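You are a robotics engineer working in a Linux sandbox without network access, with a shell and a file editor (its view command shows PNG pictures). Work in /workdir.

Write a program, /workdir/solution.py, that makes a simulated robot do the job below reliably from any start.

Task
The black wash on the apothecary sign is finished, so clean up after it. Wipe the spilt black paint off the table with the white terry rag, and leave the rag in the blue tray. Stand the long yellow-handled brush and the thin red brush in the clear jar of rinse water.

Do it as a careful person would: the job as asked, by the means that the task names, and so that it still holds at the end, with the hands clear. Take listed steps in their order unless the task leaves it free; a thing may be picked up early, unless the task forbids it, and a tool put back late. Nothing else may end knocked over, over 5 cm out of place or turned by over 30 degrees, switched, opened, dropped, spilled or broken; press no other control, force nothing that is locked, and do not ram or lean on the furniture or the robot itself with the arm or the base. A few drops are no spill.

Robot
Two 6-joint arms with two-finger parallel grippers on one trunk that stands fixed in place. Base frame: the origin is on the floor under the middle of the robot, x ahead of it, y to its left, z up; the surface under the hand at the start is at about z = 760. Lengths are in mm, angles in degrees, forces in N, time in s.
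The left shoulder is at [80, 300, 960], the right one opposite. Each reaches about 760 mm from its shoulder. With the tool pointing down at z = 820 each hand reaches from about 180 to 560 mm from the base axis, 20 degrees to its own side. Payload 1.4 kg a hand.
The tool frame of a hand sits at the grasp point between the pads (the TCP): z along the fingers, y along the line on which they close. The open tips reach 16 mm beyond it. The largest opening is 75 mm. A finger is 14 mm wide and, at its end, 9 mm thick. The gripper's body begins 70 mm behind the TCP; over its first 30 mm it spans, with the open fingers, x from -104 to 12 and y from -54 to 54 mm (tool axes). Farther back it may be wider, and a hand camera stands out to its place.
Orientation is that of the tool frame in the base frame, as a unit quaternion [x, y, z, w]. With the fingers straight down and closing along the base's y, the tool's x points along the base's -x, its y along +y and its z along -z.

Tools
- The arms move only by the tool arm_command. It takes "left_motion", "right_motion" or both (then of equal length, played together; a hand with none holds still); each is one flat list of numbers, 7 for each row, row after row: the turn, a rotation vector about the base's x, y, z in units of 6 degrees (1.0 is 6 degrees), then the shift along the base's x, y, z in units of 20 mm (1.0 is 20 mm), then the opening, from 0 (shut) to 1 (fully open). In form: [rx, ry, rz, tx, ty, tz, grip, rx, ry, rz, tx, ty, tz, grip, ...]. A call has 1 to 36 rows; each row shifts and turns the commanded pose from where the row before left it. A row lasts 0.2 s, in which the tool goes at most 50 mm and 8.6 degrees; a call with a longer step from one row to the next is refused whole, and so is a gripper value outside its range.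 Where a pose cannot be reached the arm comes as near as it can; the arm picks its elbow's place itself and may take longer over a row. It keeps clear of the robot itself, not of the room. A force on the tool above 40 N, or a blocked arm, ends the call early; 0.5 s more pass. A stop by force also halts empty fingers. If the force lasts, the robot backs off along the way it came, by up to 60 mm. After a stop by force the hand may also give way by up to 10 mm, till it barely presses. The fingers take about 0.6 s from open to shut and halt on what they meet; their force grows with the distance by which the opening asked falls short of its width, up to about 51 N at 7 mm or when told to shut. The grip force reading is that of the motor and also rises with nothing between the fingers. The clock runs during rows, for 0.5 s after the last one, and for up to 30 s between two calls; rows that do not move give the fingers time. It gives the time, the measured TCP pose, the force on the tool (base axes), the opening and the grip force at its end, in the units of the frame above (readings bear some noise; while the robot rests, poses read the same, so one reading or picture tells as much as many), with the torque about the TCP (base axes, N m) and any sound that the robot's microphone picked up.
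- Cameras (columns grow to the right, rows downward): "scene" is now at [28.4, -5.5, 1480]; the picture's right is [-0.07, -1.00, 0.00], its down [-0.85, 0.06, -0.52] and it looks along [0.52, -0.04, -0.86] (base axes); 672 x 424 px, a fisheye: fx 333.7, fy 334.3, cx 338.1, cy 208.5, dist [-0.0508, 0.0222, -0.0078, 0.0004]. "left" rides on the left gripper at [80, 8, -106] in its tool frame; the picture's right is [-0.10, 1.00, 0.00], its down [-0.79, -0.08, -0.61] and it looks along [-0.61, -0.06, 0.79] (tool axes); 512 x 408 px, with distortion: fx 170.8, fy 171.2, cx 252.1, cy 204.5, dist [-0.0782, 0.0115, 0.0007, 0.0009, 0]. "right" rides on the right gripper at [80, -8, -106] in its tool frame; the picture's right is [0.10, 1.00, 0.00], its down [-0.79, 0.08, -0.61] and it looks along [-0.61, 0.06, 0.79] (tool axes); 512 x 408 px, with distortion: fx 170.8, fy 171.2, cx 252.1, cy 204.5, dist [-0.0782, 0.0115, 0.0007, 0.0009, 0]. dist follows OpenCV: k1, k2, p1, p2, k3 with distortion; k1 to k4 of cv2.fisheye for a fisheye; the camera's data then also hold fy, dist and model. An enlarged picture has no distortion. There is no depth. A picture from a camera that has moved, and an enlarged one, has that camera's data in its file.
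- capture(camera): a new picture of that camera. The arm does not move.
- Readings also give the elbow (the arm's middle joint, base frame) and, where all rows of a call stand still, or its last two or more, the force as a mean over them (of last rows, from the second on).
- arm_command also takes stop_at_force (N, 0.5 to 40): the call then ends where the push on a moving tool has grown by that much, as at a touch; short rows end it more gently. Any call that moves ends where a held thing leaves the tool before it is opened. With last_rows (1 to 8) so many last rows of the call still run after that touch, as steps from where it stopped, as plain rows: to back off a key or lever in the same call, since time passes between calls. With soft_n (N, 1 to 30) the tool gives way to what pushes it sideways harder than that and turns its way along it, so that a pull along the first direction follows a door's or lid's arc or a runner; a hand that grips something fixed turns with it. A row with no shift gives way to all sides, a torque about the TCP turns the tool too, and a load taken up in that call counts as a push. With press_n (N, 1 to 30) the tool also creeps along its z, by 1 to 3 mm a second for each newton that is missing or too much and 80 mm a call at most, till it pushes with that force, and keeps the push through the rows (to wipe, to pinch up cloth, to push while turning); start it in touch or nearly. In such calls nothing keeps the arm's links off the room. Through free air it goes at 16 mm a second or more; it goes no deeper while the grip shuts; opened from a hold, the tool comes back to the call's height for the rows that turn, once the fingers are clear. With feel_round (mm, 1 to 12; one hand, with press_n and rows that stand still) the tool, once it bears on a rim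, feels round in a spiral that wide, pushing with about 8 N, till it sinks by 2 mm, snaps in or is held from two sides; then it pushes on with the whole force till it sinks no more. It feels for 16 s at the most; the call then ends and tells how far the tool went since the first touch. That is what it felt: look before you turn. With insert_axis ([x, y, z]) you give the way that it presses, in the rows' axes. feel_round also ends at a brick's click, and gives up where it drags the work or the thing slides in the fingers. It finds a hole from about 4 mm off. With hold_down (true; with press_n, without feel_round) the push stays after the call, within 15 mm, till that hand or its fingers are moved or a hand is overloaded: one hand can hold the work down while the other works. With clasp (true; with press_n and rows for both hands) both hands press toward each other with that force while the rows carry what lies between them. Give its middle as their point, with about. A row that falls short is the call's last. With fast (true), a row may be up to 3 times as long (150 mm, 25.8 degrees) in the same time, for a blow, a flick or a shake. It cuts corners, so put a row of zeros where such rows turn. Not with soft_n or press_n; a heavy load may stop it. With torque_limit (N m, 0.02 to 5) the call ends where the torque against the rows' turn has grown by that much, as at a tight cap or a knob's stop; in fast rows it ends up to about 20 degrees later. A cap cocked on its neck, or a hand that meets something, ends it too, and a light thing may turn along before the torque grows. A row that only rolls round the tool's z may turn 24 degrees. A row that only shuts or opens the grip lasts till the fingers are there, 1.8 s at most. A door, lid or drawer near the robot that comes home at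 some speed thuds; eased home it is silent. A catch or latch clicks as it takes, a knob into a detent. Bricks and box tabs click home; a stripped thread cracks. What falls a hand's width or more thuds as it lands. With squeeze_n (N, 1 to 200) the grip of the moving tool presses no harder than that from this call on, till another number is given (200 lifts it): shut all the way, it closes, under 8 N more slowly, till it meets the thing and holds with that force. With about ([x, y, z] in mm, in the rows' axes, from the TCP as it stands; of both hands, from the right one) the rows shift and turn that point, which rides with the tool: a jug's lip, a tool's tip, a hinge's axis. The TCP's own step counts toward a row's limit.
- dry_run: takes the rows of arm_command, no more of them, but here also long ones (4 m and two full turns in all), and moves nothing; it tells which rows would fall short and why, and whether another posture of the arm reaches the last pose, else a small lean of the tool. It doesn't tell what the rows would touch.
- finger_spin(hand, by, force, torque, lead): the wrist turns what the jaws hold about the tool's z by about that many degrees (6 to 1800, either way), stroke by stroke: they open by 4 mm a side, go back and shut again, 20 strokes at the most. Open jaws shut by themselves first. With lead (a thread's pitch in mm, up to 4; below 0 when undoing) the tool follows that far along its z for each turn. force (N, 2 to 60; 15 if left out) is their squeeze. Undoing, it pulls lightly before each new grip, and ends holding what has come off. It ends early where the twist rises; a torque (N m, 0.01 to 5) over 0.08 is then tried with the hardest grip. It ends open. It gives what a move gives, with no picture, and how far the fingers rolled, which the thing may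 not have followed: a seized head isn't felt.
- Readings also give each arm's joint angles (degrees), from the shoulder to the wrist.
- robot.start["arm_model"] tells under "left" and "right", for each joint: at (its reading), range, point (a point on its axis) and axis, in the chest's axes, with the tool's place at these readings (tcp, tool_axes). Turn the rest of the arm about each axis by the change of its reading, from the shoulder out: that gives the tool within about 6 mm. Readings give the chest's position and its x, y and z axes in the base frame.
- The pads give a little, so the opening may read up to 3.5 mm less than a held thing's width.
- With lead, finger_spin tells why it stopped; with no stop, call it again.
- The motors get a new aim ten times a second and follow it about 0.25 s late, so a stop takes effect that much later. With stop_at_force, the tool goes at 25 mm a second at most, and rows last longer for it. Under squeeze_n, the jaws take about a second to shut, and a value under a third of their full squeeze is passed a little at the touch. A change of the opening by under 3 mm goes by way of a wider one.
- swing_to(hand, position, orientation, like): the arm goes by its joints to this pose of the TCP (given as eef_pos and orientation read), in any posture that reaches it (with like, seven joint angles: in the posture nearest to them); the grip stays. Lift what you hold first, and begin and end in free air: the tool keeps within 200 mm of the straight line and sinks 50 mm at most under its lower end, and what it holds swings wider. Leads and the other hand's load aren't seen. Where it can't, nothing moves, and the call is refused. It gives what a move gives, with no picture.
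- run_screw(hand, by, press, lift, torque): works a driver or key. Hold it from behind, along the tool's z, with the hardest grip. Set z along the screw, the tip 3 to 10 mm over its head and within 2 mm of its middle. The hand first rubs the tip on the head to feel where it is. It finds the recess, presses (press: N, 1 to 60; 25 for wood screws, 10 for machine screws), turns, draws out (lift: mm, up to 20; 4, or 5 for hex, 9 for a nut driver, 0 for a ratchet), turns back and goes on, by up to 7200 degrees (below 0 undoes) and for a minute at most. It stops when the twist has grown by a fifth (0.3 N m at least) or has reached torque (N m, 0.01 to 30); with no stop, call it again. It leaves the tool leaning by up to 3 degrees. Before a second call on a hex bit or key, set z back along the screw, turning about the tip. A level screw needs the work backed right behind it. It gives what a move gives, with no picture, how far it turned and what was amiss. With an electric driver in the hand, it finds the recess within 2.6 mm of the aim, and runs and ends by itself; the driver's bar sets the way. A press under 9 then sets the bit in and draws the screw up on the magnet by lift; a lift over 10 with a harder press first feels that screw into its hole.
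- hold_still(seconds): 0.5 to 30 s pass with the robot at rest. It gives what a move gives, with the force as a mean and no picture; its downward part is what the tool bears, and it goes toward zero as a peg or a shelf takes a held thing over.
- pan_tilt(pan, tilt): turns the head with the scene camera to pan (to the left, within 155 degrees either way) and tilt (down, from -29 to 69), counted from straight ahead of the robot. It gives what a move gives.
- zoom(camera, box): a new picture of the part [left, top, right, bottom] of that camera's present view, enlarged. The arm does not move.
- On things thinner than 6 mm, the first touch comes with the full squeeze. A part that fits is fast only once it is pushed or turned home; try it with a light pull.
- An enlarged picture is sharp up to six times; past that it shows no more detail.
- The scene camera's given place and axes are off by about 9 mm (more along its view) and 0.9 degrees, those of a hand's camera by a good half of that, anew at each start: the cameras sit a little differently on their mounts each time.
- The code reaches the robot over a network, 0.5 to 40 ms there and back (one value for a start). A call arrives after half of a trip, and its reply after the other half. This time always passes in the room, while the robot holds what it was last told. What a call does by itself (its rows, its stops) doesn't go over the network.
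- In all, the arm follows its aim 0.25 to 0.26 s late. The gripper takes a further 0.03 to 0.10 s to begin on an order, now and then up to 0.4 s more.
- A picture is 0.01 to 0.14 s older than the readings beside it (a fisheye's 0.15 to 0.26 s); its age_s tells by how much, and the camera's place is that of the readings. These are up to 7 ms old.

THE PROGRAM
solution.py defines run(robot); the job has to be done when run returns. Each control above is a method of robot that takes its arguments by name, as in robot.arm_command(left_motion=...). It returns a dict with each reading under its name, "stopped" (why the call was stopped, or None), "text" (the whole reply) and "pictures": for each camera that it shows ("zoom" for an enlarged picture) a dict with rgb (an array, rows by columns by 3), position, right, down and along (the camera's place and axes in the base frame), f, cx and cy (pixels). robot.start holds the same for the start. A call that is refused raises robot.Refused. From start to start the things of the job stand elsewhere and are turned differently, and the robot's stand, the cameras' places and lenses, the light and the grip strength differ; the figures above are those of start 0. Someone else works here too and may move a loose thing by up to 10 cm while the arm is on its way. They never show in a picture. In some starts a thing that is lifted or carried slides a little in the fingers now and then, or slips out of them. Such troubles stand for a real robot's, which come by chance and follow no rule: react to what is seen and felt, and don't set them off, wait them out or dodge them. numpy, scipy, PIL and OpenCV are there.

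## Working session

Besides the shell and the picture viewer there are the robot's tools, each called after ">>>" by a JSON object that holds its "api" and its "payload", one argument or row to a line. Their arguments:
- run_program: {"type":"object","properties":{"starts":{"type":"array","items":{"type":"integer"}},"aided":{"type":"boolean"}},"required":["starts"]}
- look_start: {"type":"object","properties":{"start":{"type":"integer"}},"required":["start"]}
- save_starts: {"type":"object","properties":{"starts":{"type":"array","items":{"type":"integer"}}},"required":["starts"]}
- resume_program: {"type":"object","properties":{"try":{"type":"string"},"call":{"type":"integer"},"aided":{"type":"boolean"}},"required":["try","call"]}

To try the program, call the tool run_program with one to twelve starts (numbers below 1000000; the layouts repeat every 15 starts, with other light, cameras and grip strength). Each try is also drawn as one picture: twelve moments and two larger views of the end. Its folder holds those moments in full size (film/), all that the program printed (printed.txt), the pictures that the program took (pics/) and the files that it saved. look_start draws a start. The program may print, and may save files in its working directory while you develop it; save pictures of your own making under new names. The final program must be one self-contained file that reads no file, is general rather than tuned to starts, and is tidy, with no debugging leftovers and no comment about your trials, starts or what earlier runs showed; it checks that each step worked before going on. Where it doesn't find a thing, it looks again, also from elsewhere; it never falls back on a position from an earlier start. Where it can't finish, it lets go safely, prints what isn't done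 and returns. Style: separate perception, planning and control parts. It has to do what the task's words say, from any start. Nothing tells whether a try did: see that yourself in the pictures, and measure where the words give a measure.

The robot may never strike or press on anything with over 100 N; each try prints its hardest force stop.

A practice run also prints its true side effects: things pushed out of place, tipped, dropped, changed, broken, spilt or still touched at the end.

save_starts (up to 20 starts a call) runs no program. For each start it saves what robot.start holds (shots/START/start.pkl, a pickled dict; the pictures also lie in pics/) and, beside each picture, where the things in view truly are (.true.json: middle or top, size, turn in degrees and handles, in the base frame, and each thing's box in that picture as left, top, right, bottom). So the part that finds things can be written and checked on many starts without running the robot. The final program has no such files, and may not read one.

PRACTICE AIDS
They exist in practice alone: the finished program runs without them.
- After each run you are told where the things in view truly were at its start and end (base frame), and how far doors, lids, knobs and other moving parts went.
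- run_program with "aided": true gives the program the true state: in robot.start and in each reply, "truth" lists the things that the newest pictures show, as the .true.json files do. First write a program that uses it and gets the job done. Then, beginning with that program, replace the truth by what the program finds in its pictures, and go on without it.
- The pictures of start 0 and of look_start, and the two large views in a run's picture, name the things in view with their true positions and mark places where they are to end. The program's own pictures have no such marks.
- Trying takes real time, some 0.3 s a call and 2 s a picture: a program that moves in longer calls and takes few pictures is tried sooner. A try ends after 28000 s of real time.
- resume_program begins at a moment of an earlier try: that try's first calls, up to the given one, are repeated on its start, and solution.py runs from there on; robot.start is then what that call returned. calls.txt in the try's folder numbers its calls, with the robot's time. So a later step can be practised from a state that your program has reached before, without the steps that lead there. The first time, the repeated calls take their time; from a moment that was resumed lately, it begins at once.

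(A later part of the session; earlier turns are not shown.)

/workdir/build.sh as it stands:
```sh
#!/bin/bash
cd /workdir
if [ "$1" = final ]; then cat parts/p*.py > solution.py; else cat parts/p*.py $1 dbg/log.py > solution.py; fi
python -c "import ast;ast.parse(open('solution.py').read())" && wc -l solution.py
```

>>> {"api": "run_program", "payload": {
  "starts": [105,106,107,108,109,110,111,112,113,114,118,119]
}}

```text
start 105: the program ran to its end; ended at 252 s after 168 calls; force stops 0; side effects: none; picture: runs/025_start105/film.png
truly, at the start (base frame, mm): terry rag middle [607.0, 130.0, 769.0]; sorting tray top [278.0, -61.0, 762.0], turned -169.0 degrees; flat paint brush middle [538.0, -296.0, 767.0], turned 63.0 degrees; water jar middle [353.0, -240.0, 825.0], turned -42.0 degrees; detail brush middle [387.0, 251.0, 763.0], turned -78.0 degrees; tube cap middle [577.0, -325.0, 784.0], turned 92.0 degrees; pearl grey paint tube middle [660.0, -323.0, 773.0], turned 92.0 degrees; tube cap middle [498.0, 442.0, 784.0], turned 93.0 degrees; apothecary sign middle [686.0, -111.0, 766.0], turned -90.0 degrees; tube cap middle [503.0, 545.0, 784.0], turned 87.0 degrees; felt sheet middle [711.0, -117.0, 761.0]; antique gold paint tube middle [586.0, 540.0, 773.0], turned 87.0 degrees; dragonfly middle [800.0, -301.0, 762.0], turned -89.0 degrees; tube cap middle [493.0, 613.0, 784.0], turned 92.0 degrees; sorting tray middle [278.0, -61.0, 772.0], turned -166.0 degrees; copper paint tube middle [576.0, 617.0, 773.0], turned 92.0 degrees
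truly, at the end (base frame, mm): terry rag middle [289.0, -42.0, 789.0]; sorting tray top [278.0, -61.0, 762.0], turned -169.0 degrees; flat paint brush middle [311.0, -272.0, 905.0], turned 39.0 degrees; water jar middle [347.0, -244.0, 825.0], turned -36.0 degrees; detail brush middle [370.0, -261.0, 851.0], turned 143.0 degrees; tube cap middle [493.0, 613.0, 784.0], turned 92.0 degrees; tube cap middle [503.0, 545.0, 784.0], turned 87.0 degrees; tube cap middle [498.0, 700.0, 784.0], turned 90.0 degrees; tube cap middle [498.0, 442.0, 784.0], turned 93.0 degrees
Looking again: the fingers missed the red brush
All done.

start 106: the program ran to its end; ended at 220 s after 151 calls; force stops 0; side effects: none; picture: runs/025_start106/film.png
truly, at the start (base frame, mm): terry rag middle [657.0, 130.0, 769.0]; sorting tray top [346.0, -37.0, 762.0], turned 100.0 degrees; flat paint brush middle [588.0, -296.0, 767.0], turned 63.0 degrees; water jar middle [436.0, -308.0, 825.0], turned -92.0 degrees; detail brush middle [362.0, 163.0, 763.0], turned 148.0 degrees; tube cap middle [548.0, 442.0, 784.0], turned 93.0 degrees; lamp black paint tube middle [631.0, 446.0, 773.0], turned 93.0 degrees; sorting tray middle [346.0, -37.0, 772.0], turned 103.0 degrees; tube cap middle [553.0, 545.0, 784.0], turned 87.0 degrees; tube cap middle [627.0, -325.0, 784.0], turned 92.0 degrees; antique gold paint tube middle [636.0, 540.0, 773.0], turned 87.0 degrees; tube cap middle [543.0, 613.0, 784.0], turned 92.0 degrees; copper paint tube middle [626.0, 617.0, 773.0], turned 92.0 degrees; pearl grey paint tube middle [710.0, -323.0, 773.0], turned 92.0 degrees; tube cap middle [548.0, 700.0, 784.0], turned 90.0 degrees; paint palette middle [793.0, 162.0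, 766.0], turned -90.0 degrees
truly, at the end (base frame, mm): terry rag middle [355.0, -51.0, 777.0]; sorting tray top [346.0, -37.0, 762.0], turned 100.0 degrees; flat paint brush middle [483.0, -315.0, 908.0], turned 165.0 degrees; water jar middle [436.0, -308.0, 825.0], turned -92.0 degrees; detail brush middle [429.0, -298.0, 842.0], turned -101.0 degrees
truly, parts that move: dryer dial turns from 0 (shut) to 120 (open) degrees: 0 at the start, 0 to 0 on the way, 0 at the end
All done.

start 107: the program ran to its end; ended at 271 s after 180 calls; force stops 0; side effects: none; picture: runs/025_start107/film.png
truly, at the start (base frame, mm): terry rag middle [607.0, 130.0, 769.0]; sorting tray top [290.0, -84.0, 762.0], turned 86.0 degrees; flat paint brush middle [538.0, -296.0, 767.0], turned 63.0 degrees; water jar middle [430.0, -210.0, 825.0], turned -90.0 degrees; detail brush middle [333.0, 161.0, 763.0], turned -46.0 degrees; tube cap middle [498.0, 442.0, 784.0], turned 93.0 degrees; sorting tray middle [290.0, -84.0, 772.0], turned 89.0 degrees; lamp black paint tube middle [581.0, 446.0, 773.0], turned 93.0 degrees; tube cap middle [503.0, 545.0, 784.0], turned 87.0 degrees; tube cap middle [577.0, -325.0, 784.0], turned 92.0 degrees; antique gold paint tube middle [586.0, 540.0, 773.0], turned 87.0 degrees; tube cap middle [493.0, 613.0, 784.0], turned 92.0 degrees; pearl grey paint tube middle [660.0, -323.0, 773.0], turned 92.0 degrees; copper paint tube middle [576.0, 617.0, 773.0], turned 92.0 degrees; paint palette middle [743.0, 162.0, 766.0], turned -90.0 degrees; felt scrap middle [790.0, 287.0, 772.0]
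truly, at the end (base frame, mm): terry rag middle [297.0, -69.0, 779.0]; sorting tray top [290.0, -84.0, 762.0], turned 86.0 degrees; flat paint brush middle [473.0, -194.0, 906.0], turned -159.0 degrees; water jar middle [430.0, -210.0, 825.0], turned -90.0 degrees; detail brush middle [444.0, -212.0, 843.0], turned -159.0 degrees
truly, parts that move: dryer dial turns from 0 (shut) to 120 (open) degrees: 0 at the start, 0 to 0 on the way, 0 at the end
All done.

start 108: the program ran to its end; ended at 262 s after 174 calls; force stops 0; side effects: none; picture: runs/025_start108/film.png
truly, at the start (base frame, mm): terry rag middle [408.0, 521.0, 769.0]; sorting tray top [330.0, 125.0, 762.0], turned 122.0 degrees; flat paint brush middle [661.0, 171.0, 767.0], turned 108.0 degrees; water jar middle [559.0, 41.0, 825.0], turned -38.0 degrees; detail brush middle [238.0, 433.0, 763.0], turned -126.0 degrees; sorting tray middle [330.0, 125.0, 772.0], turned 125.0 degrees; apothecary sign middle [634.0, 407.0, 766.0], turned -45.0 degrees; felt sheet middle [656.0, 420.0, 761.0]; tube cap middle [708.0, 178.0, 784.0], turned 137.0 degrees; paint palette middle [481.0, 640.0, 766.0], turned -45.0 degrees; pearl grey paint tube middle [766.0, 238.0, 773.0], turned 137.0 degrees; lattice medallion middle [654.0, 649.0, 762.0], turned -45.0 degrees
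truly, at the end (base frame, mm): terry rag middle [320.0, 132.0, 775.0]; sorting tray top [330.0, 125.0, 762.0], turned 122.0 degrees; flat paint brush middle [553.0, 87.0, 907.0], turned -72.0 degrees; water jar middle [559.0, 41.0, 825.0], turned -38.0 degrees; detail brush middle [563.0, 33.0, 840.0], turned 149.0 degrees; tube cap middle [111.0, 665.0, 784.0], turned 138.0 degrees; tube cap middle [41.0, 741.0, 784.0], turned 132.0 degrees; lamp black paint tube middle [166.0, 726.0, 773.0], turned 138.0 degrees; antique gold paint tube middle [103.0, 796.0, 773.0], turned 132.0 degrees; tube cap middle [-14.0, 782.0, 784.0], turned 137.0 degrees; copper paint tube middle [42.0, 843.0, 773.0], turned 137.0 degrees; tube cap middle [-72.0, 847.0, 784.0], turned 135.0 degrees; olive green paint tube middle [-14.0, 906.0, 773.0], turned 135.0 degrees; felt scrap middle [427.0, 761.0, 772.0]; paint palette middle [481.0, 640.0, 766.0], turned -45.0 degrees
All done.

start 109: the program ran to its end; ended at 280 s after 176 calls; force stops 0; side effects: none; picture: runs/025_start109/film.png
truly, at the start (base frame, mm): terry rag middle [607.0, 230.0, 769.0]; sorting tray top [293.0, -51.0, 762.0], turned -29.0 degrees; flat paint brush middle [538.0, -196.0, 767.0], turned 63.0 degrees; water jar middle [372.0, -231.0, 825.0], turned 63.0 degrees; detail brush middle [305.0, 203.0, 763.0], turned 88.0 degrees; tube cap middle [577.0, -225.0, 784.0], turned 92.0 degrees; pearl grey paint tube middle [660.0, -223.0, 773.0], turned 92.0 degrees; tube cap middle [498.0, 542.0, 784.0], turned 93.0 degrees; lamp black paint tube middle [581.0, 546.0, 773.0], turned 93.0 degrees; dragonfly middle [800.0, -201.0, 762.0], turned -89.0 degrees; sorting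 tray middle [293.0, -51.0, 772.0], turned -26.0 degrees; apothecary sign middle [686.0, -11.0, 766.0], turned -90.0 degrees; paint palette middle [743.0, 262.0, 766.0], turned -90.0 degrees; tube cap middle [503.0, 645.0, 784.0], turned 87.0 degrees; felt sheet middle [711.0, -17.0, 761.0]; antique gold paint tube middle [586.0, 640.0, 773.0], turned 87.0 degrees
truly, at the end (base frame, mm): terry rag middle [297.0, -34.0, 779.0]; sorting tray top [293.0, -51.0, 762.0], turned -29.0 degrees; flat paint brush middle [369.0, -277.0, 905.0], turned 78.0 degrees; water jar middle [372.0, -231.0, 825.0], turned 63.0 degrees; detail brush middle [362.0, -236.0, 841.0], turned 75.0 degrees
truly, parts that move: dryer dial turns from 0 (shut) to 120 (open) degrees: 0 at the start, 0 to 0 on the way, 0 at the end
Looking again: the fingers missed the red brush
All done.

start 110: the program ran to its end; ended at 224 s after 150 calls; force stops 0; side effects: none; picture: runs/025_start110/film.png
truly, at the start (base frame, mm): terry rag middle [657.0, 80.0, 769.0]; sorting tray top [334.0, -65.0, 762.0], turned -13.0 degrees; flat paint brush middle [588.0, -346.0, 767.0], turned 63.0 degrees; water jar middle [390.0, -244.0, 825.0], turned -4.0 degrees; detail brush middle [485.0, 285.0, 763.0], turned -154.0 degrees; tube cap middle [548.0, 392.0, 784.0], turned 93.0 degrees; sorting tray middle [334.0, -65.0, 772.0], turned -10.0 degrees; lamp black paint tube middle [631.0, 396.0, 773.0], turned 93.0 degrees; tube cap middle [553.0, 495.0, 784.0], turned 87.0 degrees; antique gold paint tube middle [636.0, 490.0, 773.0], turned 87.0 degrees; tube cap middle [543.0, 563.0, 784.0], turned 92.0 degrees; tube cap middle [627.0, -375.0, 784.0], turned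 92.0 degrees; copper paint tube middle [626.0, 567.0, 773.0], turned 92.0 degrees; tube cap middle [548.0, 650.0, 784.0], turned 90.0 degrees; pearl grey paint tube middle [710.0, -373.0, 773.0], turned 92.0 degrees; olive green paint tube middle [631.0, 650.0, 773.0], turned 90.0 degrees
truly, at the end (base frame, mm): terry rag middle [335.0, -65.0, 780.0]; sorting tray top [332.0, -64.0, 762.0], turned -12.0 degrees; flat paint brush middle [439.0, -248.0, 906.0], turned 174.0 degrees; water jar middle [394.0, -239.0, 825.0], turned -13.0 degrees; detail brush middle [404.0, -262.0, 849.0], turned 107.0 degrees
truly, parts that move: dryer dial turns from 0 (shut) to 120 (open) degrees: 0 at the start, 0 to 0 on the way, 0 at the end
All done.

start 111: the program ran to its end; ended at 278 s after 172 calls; force stops 0; side effects: none; picture: runs/025_start111/film.png
truly, at the start (base frame, mm): terry rag middle [607.0, 130.0, 769.0]; sorting tray top [250.0, -188.0, 762.0], turned -94.0 degrees; flat paint brush middle [538.0, -296.0, 767.0], turned 63.0 degrees; water jar middle [430.0, -210.0, 825.0], turned -90.0 degrees; detail brush middle [303.0, 241.0, 763.0], turned 50.0 degrees; sorting tray middle [250.0, -188.0, 772.0], turned -91.0 degrees; tube cap middle [498.0, 442.0, 784.0], turned 93.0 degrees; lamp black paint tube middle [581.0, 446.0, 773.0], turned 93.0 degrees; tube cap middle [503.0, 545.0, 784.0], turned 87.0 degrees; tube cap middle [577.0, -325.0, 784.0], turned 92.0 degrees; antique gold paint tube middle [586.0, 540.0, 773.0], turned 87.0 degrees; tube cap middle [493.0, 613.0, 784.0], turned 92.0 degrees; pearl grey paint tube middle [660.0, -323.0, 773.0], turned 92.0 degrees; copper paint tube middle [576.0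, 617.0, 773.0], turned 92.0 degrees; paint palette middle [743.0, 162.0, 766.0], turned -90.0 degrees; felt scrap middle [790.0, 287.0, 772.0]
truly, at the end (base frame, mm): terry rag middle [267.0, -185.0, 781.0]; sorting tray top [250.0, -188.0, 762.0], turned -94.0 degrees; flat paint brush middle [477.0, -202.0, 907.0], turned -180.0 degrees; water jar middle [430.0, -210.0, 825.0], turned -90.0 degrees; detail brush middle [454.0, -220.0, 850.0], turned 156.0 degrees; tube cap middle [493.0, 613.0, 784.0], turned 92.0 degrees; tube cap middle [503.0, 545.0, 784.0], turned 87.0 degrees; tube cap middle [498.0, 700.0, 784.0], turned 90.0 degrees
Looking again: the fingers missed the red brush
All done.

start 112: the program ran to its end; ended at 223 s after 143 calls; force stops 0; side effects: none; picture: runs/025_start112/film.png
truly, at the start (base frame, mm): terry rag middle [657.0, 80.0, 769.0]; sorting tray top [326.0, -97.0, 762.0], turned 176.0 degrees; flat paint brush middle [588.0, -346.0, 767.0], turned 63.0 degrees; water jar middle [371.0, -266.0, 825.0], turned 7.0 degrees; detail brush middle [495.0, 200.0, 763.0], turned 98.0 degrees; tube cap middle [627.0, -375.0, 784.0], turned 92.0 degrees; pearl grey paint tube middle [710.0, -373.0, 773.0], turned 92.0 degrees; lamp black paint tube middle [631.0, 396.0, 773.0], turned 93.0 degrees; tube cap middle [553.0, 495.0, 784.0], turned 87.0 degrees; sorting tray middle [326.0, -97.0, 772.0], turned 179.0 degrees; apothecary sign middle [736.0, -161.0, 766.0], turned -90.0 degrees; antique gold paint tube middle [636.0, 490.0, 773.0], turned 87.0 degrees; tube cap middle [543.0, 563.0, 784.0], turned 92.0 degrees; felt sheet middle [761.0, -167.0, 761.0]; copper paint tube middle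 [626.0, 567.0, 773.0], turned 92.0 degrees; dragonfly middle [850.0, -351.0, 762.0], turned -89.0 degrees
truly, at the end (base frame, mm): terry rag middle [311.0, -85.0, 780.0]; sorting tray top [326.0, -97.0, 762.0], turned 176.0 degrees; flat paint brush middle [417.0, -270.0, 905.0], turned 179.0 degrees; water jar middle [372.0, -266.0, 825.0], turned 7.0 degrees; detail brush middle [383.0, -291.0, 850.0], turned 101.0 degrees
truly, parts that move: dryer dial turns from 0 (shut) to 120 (open) degrees: 0 at the start, 0 to 0 on the way, 0 at the end
All done.

start 113: the program ran to its end; ended at 222 s after 147 calls; force stops 0; side effects: none; picture: runs/025_start113/film.png
truly, at the start (base frame, mm): terry rag middle [657.0, 80.0, 769.0]; sorting tray top [334.0, -43.0, 762.0], turned -8.0 degrees; flat paint brush middle [588.0, -346.0, 767.0], turned 63.0 degrees; water jar middle [480.0, -260.0, 825.0], turned -90.0 degrees; detail brush middle [479.0, 218.0, 763.0], turned 138.0 degrees; tube cap middle [627.0, -375.0, 784.0], turned 92.0 degrees; lamp black paint tube middle [631.0, 396.0, 773.0], turned 93.0 degrees; tube cap middle [553.0, 495.0, 784.0], turned 87.0 degrees; sorting tray middle [334.0, -43.0, 772.0], turned -5.0 degrees; tube cap middle [543.0, 563.0, 784.0], turned 92.0 degrees; antique gold paint tube middle [636.0, 490.0, 773.0], turned 87.0 degrees; pearl grey paint tube middle [710.0, -373.0, 773.0], turned 92.0 degrees; copper paint tube middle [626.0, 567.0, 773.0], turned 92.0 degrees; apothecary sign middle [736.0, -161.0, 766.0], turned -90.0 degrees; tube cap middle [548.0, 650.0, 784.0], turned 90.0 degrees; felt sheet middle [761.0, -167.0, 761.0]
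truly, at the end (base frame, mm): terry rag middle [323.0, -49.0, 780.0]; sorting tray top [334.0, -43.0, 762.0], turned -8.0 degrees; flat paint brush middle [524.0, -242.0, 907.0], turned -154.0 degrees; water jar middle [481.0, -260.0, 825.0], turned -90.0 degrees; detail brush middle [475.0, -272.0, 841.0], turned 124.0 degrees
All done.

start 114: the program ran to its end; ended at 228 s after 146 calls; force stops 0; side effects: none; picture: runs/025_start114/film.png
truly, at the start (base frame, mm): terry rag middle [607.0, 130.0, 769.0]; sorting tray top [266.0, -242.0, 762.0], turned 92.0 degrees; flat paint brush middle [538.0, -296.0, 767.0], turned 63.0 degrees; water jar middle [430.0, -210.0, 825.0], turned -90.0 degrees; detail brush middle [291.0, 155.0, 763.0], turned 151.0 degrees; sorting tray middle [266.0, -242.0, 772.0], turned 95.0 degrees; tube cap middle [498.0, 442.0, 784.0], turned 93.0 degrees; lamp black paint tube middle [581.0, 446.0, 773.0], turned 93.0 degrees; tube cap middle [503.0, 545.0, 784.0], turned 87.0 degrees; tube cap middle [577.0, -325.0, 784.0], turned 92.0 degrees; antique gold paint tube middle [586.0, 540.0, 773.0], turned 87.0 degrees; tube cap middle [493.0, 613.0, 784.0], turned 92.0 degrees; pearl grey paint tube middle [660.0, -323.0, 773.0], turned 92.0 degrees; copper paint tube middle [576.0, 617.0, 773.0], turned 92.0 degrees; paint palette middle [743.0, 162.0, 766.0], turned -90.0 degrees; felt scrap middle [790.0, 287.0, 772.0]
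truly, at the end (base frame, mm): terry rag middle [277.0, -249.0, 780.0]; sorting tray top [266.0, -242.0, 762.0], turned 92.0 degrees; flat paint brush middle [473.0, -193.0, 907.0], turned -159.0 degrees; water jar middle [430.0, -210.0, 825.0], turned -90.0 degrees; detail brush middle [440.0, -233.0, 849.0], turned 116.0 degrees; tube cap middle [493.0, 613.0, 784.0], turned 92.0 degrees; sorting tray middle [266.0, -242.0, 772.0], turned 95.0 degrees; tube cap middle [503.0, 545.0, 784.0], turned 87.0 degrees; tube cap middle [498.0, 700.0, 784.0], turned 90.0 degrees
All done.

start 118: the program ran to its end; ended at 839 s after 797 calls; force stops 0; side effects: water jar tipped; spilled 179 ml or g; water jar was pushed out of place; something was spilt; picture: runs/025_start118/film.png
truly, at the start (base frame, mm): terry rag middle [657.0, 30.0, 769.0]; sorting tray top [323.0, -186.0, 762.0], turned 87.0 degrees; flat paint brush middle [588.0, -396.0, 767.0], turned 63.0 degrees; water jar middle [480.0, -310.0, 825.0], turned -90.0 degrees; detail brush middle [426.0, 15.0, 763.0], turned -157.0 degrees; sorting tray middle [323.0, -186.0, 772.0], turned 90.0 degrees; tube cap middle [548.0, 342.0, 784.0], turned 93.0 degrees; tube cap middle [553.0, 445.0, 784.0], turned 87.0 degrees; lamp black paint tube middle [631.0, 346.0, 773.0], turned 93.0 degrees; tube cap middle [543.0, 513.0, 784.0], turned 92.0 degrees; tube cap middle [627.0, -425.0, 784.0], turned 92.0 degrees; antique gold paint tube middle [636.0, 440.0, 773.0], turned 87.0 degrees; copper paint tube middle [626.0, 517.0, 773.0], turned 92.0 degrees; pearl grey paint tube middle [710.0, -423.0, 773.0], turned 92.0 degrees; tube cap middle [548.0, 600.0, 784.0], turned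 90.0 degrees; apothecary sign middle [736.0, -211.0, 766.0], turned -90.0 degrees
truly, at the end (base frame, mm): terry rag middle [326.0, -190.0, 781.0]; sorting tray top [323.0, -186.0, 762.0], turned 87.0 degrees; flat paint brush middle [500.0, -392.0, 765.0], turned -89.0 degrees; water jar middle [273.0, -404.0, 812.0], turned 11.0 degrees; detail brush middle [426.0, 15.0, 763.0], turned -157.0 degrees
truly, parts that move: dryer dial turns from 0 (shut) to 120 (open) degrees: 0 at the start, 0 to 0 on the way, 0 at the end
Looking again: the yellow brush isn't seen in the hand
Looking again: the jar has moved
Looking again: the jar isn't to be seen
Looking again: the jar isn't to be seen
Looking again: the jar isn't to be seen
Looking again: the jar isn't to be seen
Looking again: the jar isn't to be seen
Looking again: the jar isn't to be seen
Looking again: the jar isn't to be seen
Looking again: the jar isn't to be seen
Looking again: the jar isn't to be seen
Looking again: the jar isn't to be seen
Looking again: the jar isn't to be seen
Looking again: the jar isn't to be seen
Looking again: the jar isn't to be seen
Not done: stand the yellow brush in the jar; stand the red brush in the jar.

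start 119: the program ran to its end; ended at 249 s after 167 calls; force stops 2, the hardest at 40 N; side effects: none; picture: runs/025_start119/film.png
truly, at the start (base frame, mm): terry rag middle [657.0, 80.0, 769.0]; sorting tray top [325.0, -87.0, 762.0], turned 54.0 degrees; flat paint brush middle [588.0, -346.0, 767.0], turned 63.0 degrees; water jar middle [480.0, -260.0, 825.0], turned -90.0 degrees; detail brush middle [472.0, 192.0, 763.0], turned 74.0 degrees; sorting tray middle [325.0, -87.0, 772.0], turned 57.0 degrees; tube cap middle [627.0, -375.0, 784.0], turned 92.0 degrees; lamp black paint tube middle [631.0, 396.0, 773.0], turned 93.0 degrees; tube cap middle [553.0, 495.0, 784.0], turned 87.0 degrees; antique gold paint tube middle [636.0, 490.0, 773.0], turned 87.0 degrees; tube cap middle [543.0, 563.0, 784.0], turned 92.0 degrees; pearl grey paint tube middle [710.0, -373.0, 773.0], turned 92.0 degrees; copper paint tube middle [626.0, 567.0, 773.0], turned 92.0 degrees; apothecary sign middle [736.0, -161.0, 766.0], turned -90.0 degrees; tube cap middle [548.0, 650.0, 784.0], turned 90.0 degrees; felt sheet middle [761.0, -167.0, 761.0]
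truly, at the end (base frame, mm): terry rag middle [326.0, -87.0, 784.0]; sorting tray top [325.0, -87.0, 762.0], turned 54.0 degrees; flat paint brush middle [527.0, -253.0, 907.0], turned -180.0 degrees; water jar middle [480.0, -260.0, 825.0], turned -89.0 degrees; detail brush middle [497.0, -262.0, 853.0], turned -127.0 degrees
truly, parts that move: dryer dial turns from 0 (shut) to 120 (open) degrees: 0 at the start, 0 to 0 on the way, 0 at the end
Looking again: stopped in row 2 (left hand): the force on the tool passed its limit at 40 N (the readings are from after the stop); the commanded pose is now the measured one
Looking again: stopped in row 2 (left hand): the force on the tool passed its limit at 40 N (the readings are from after the stop); the commanded pose is now the measured one
All done.
```

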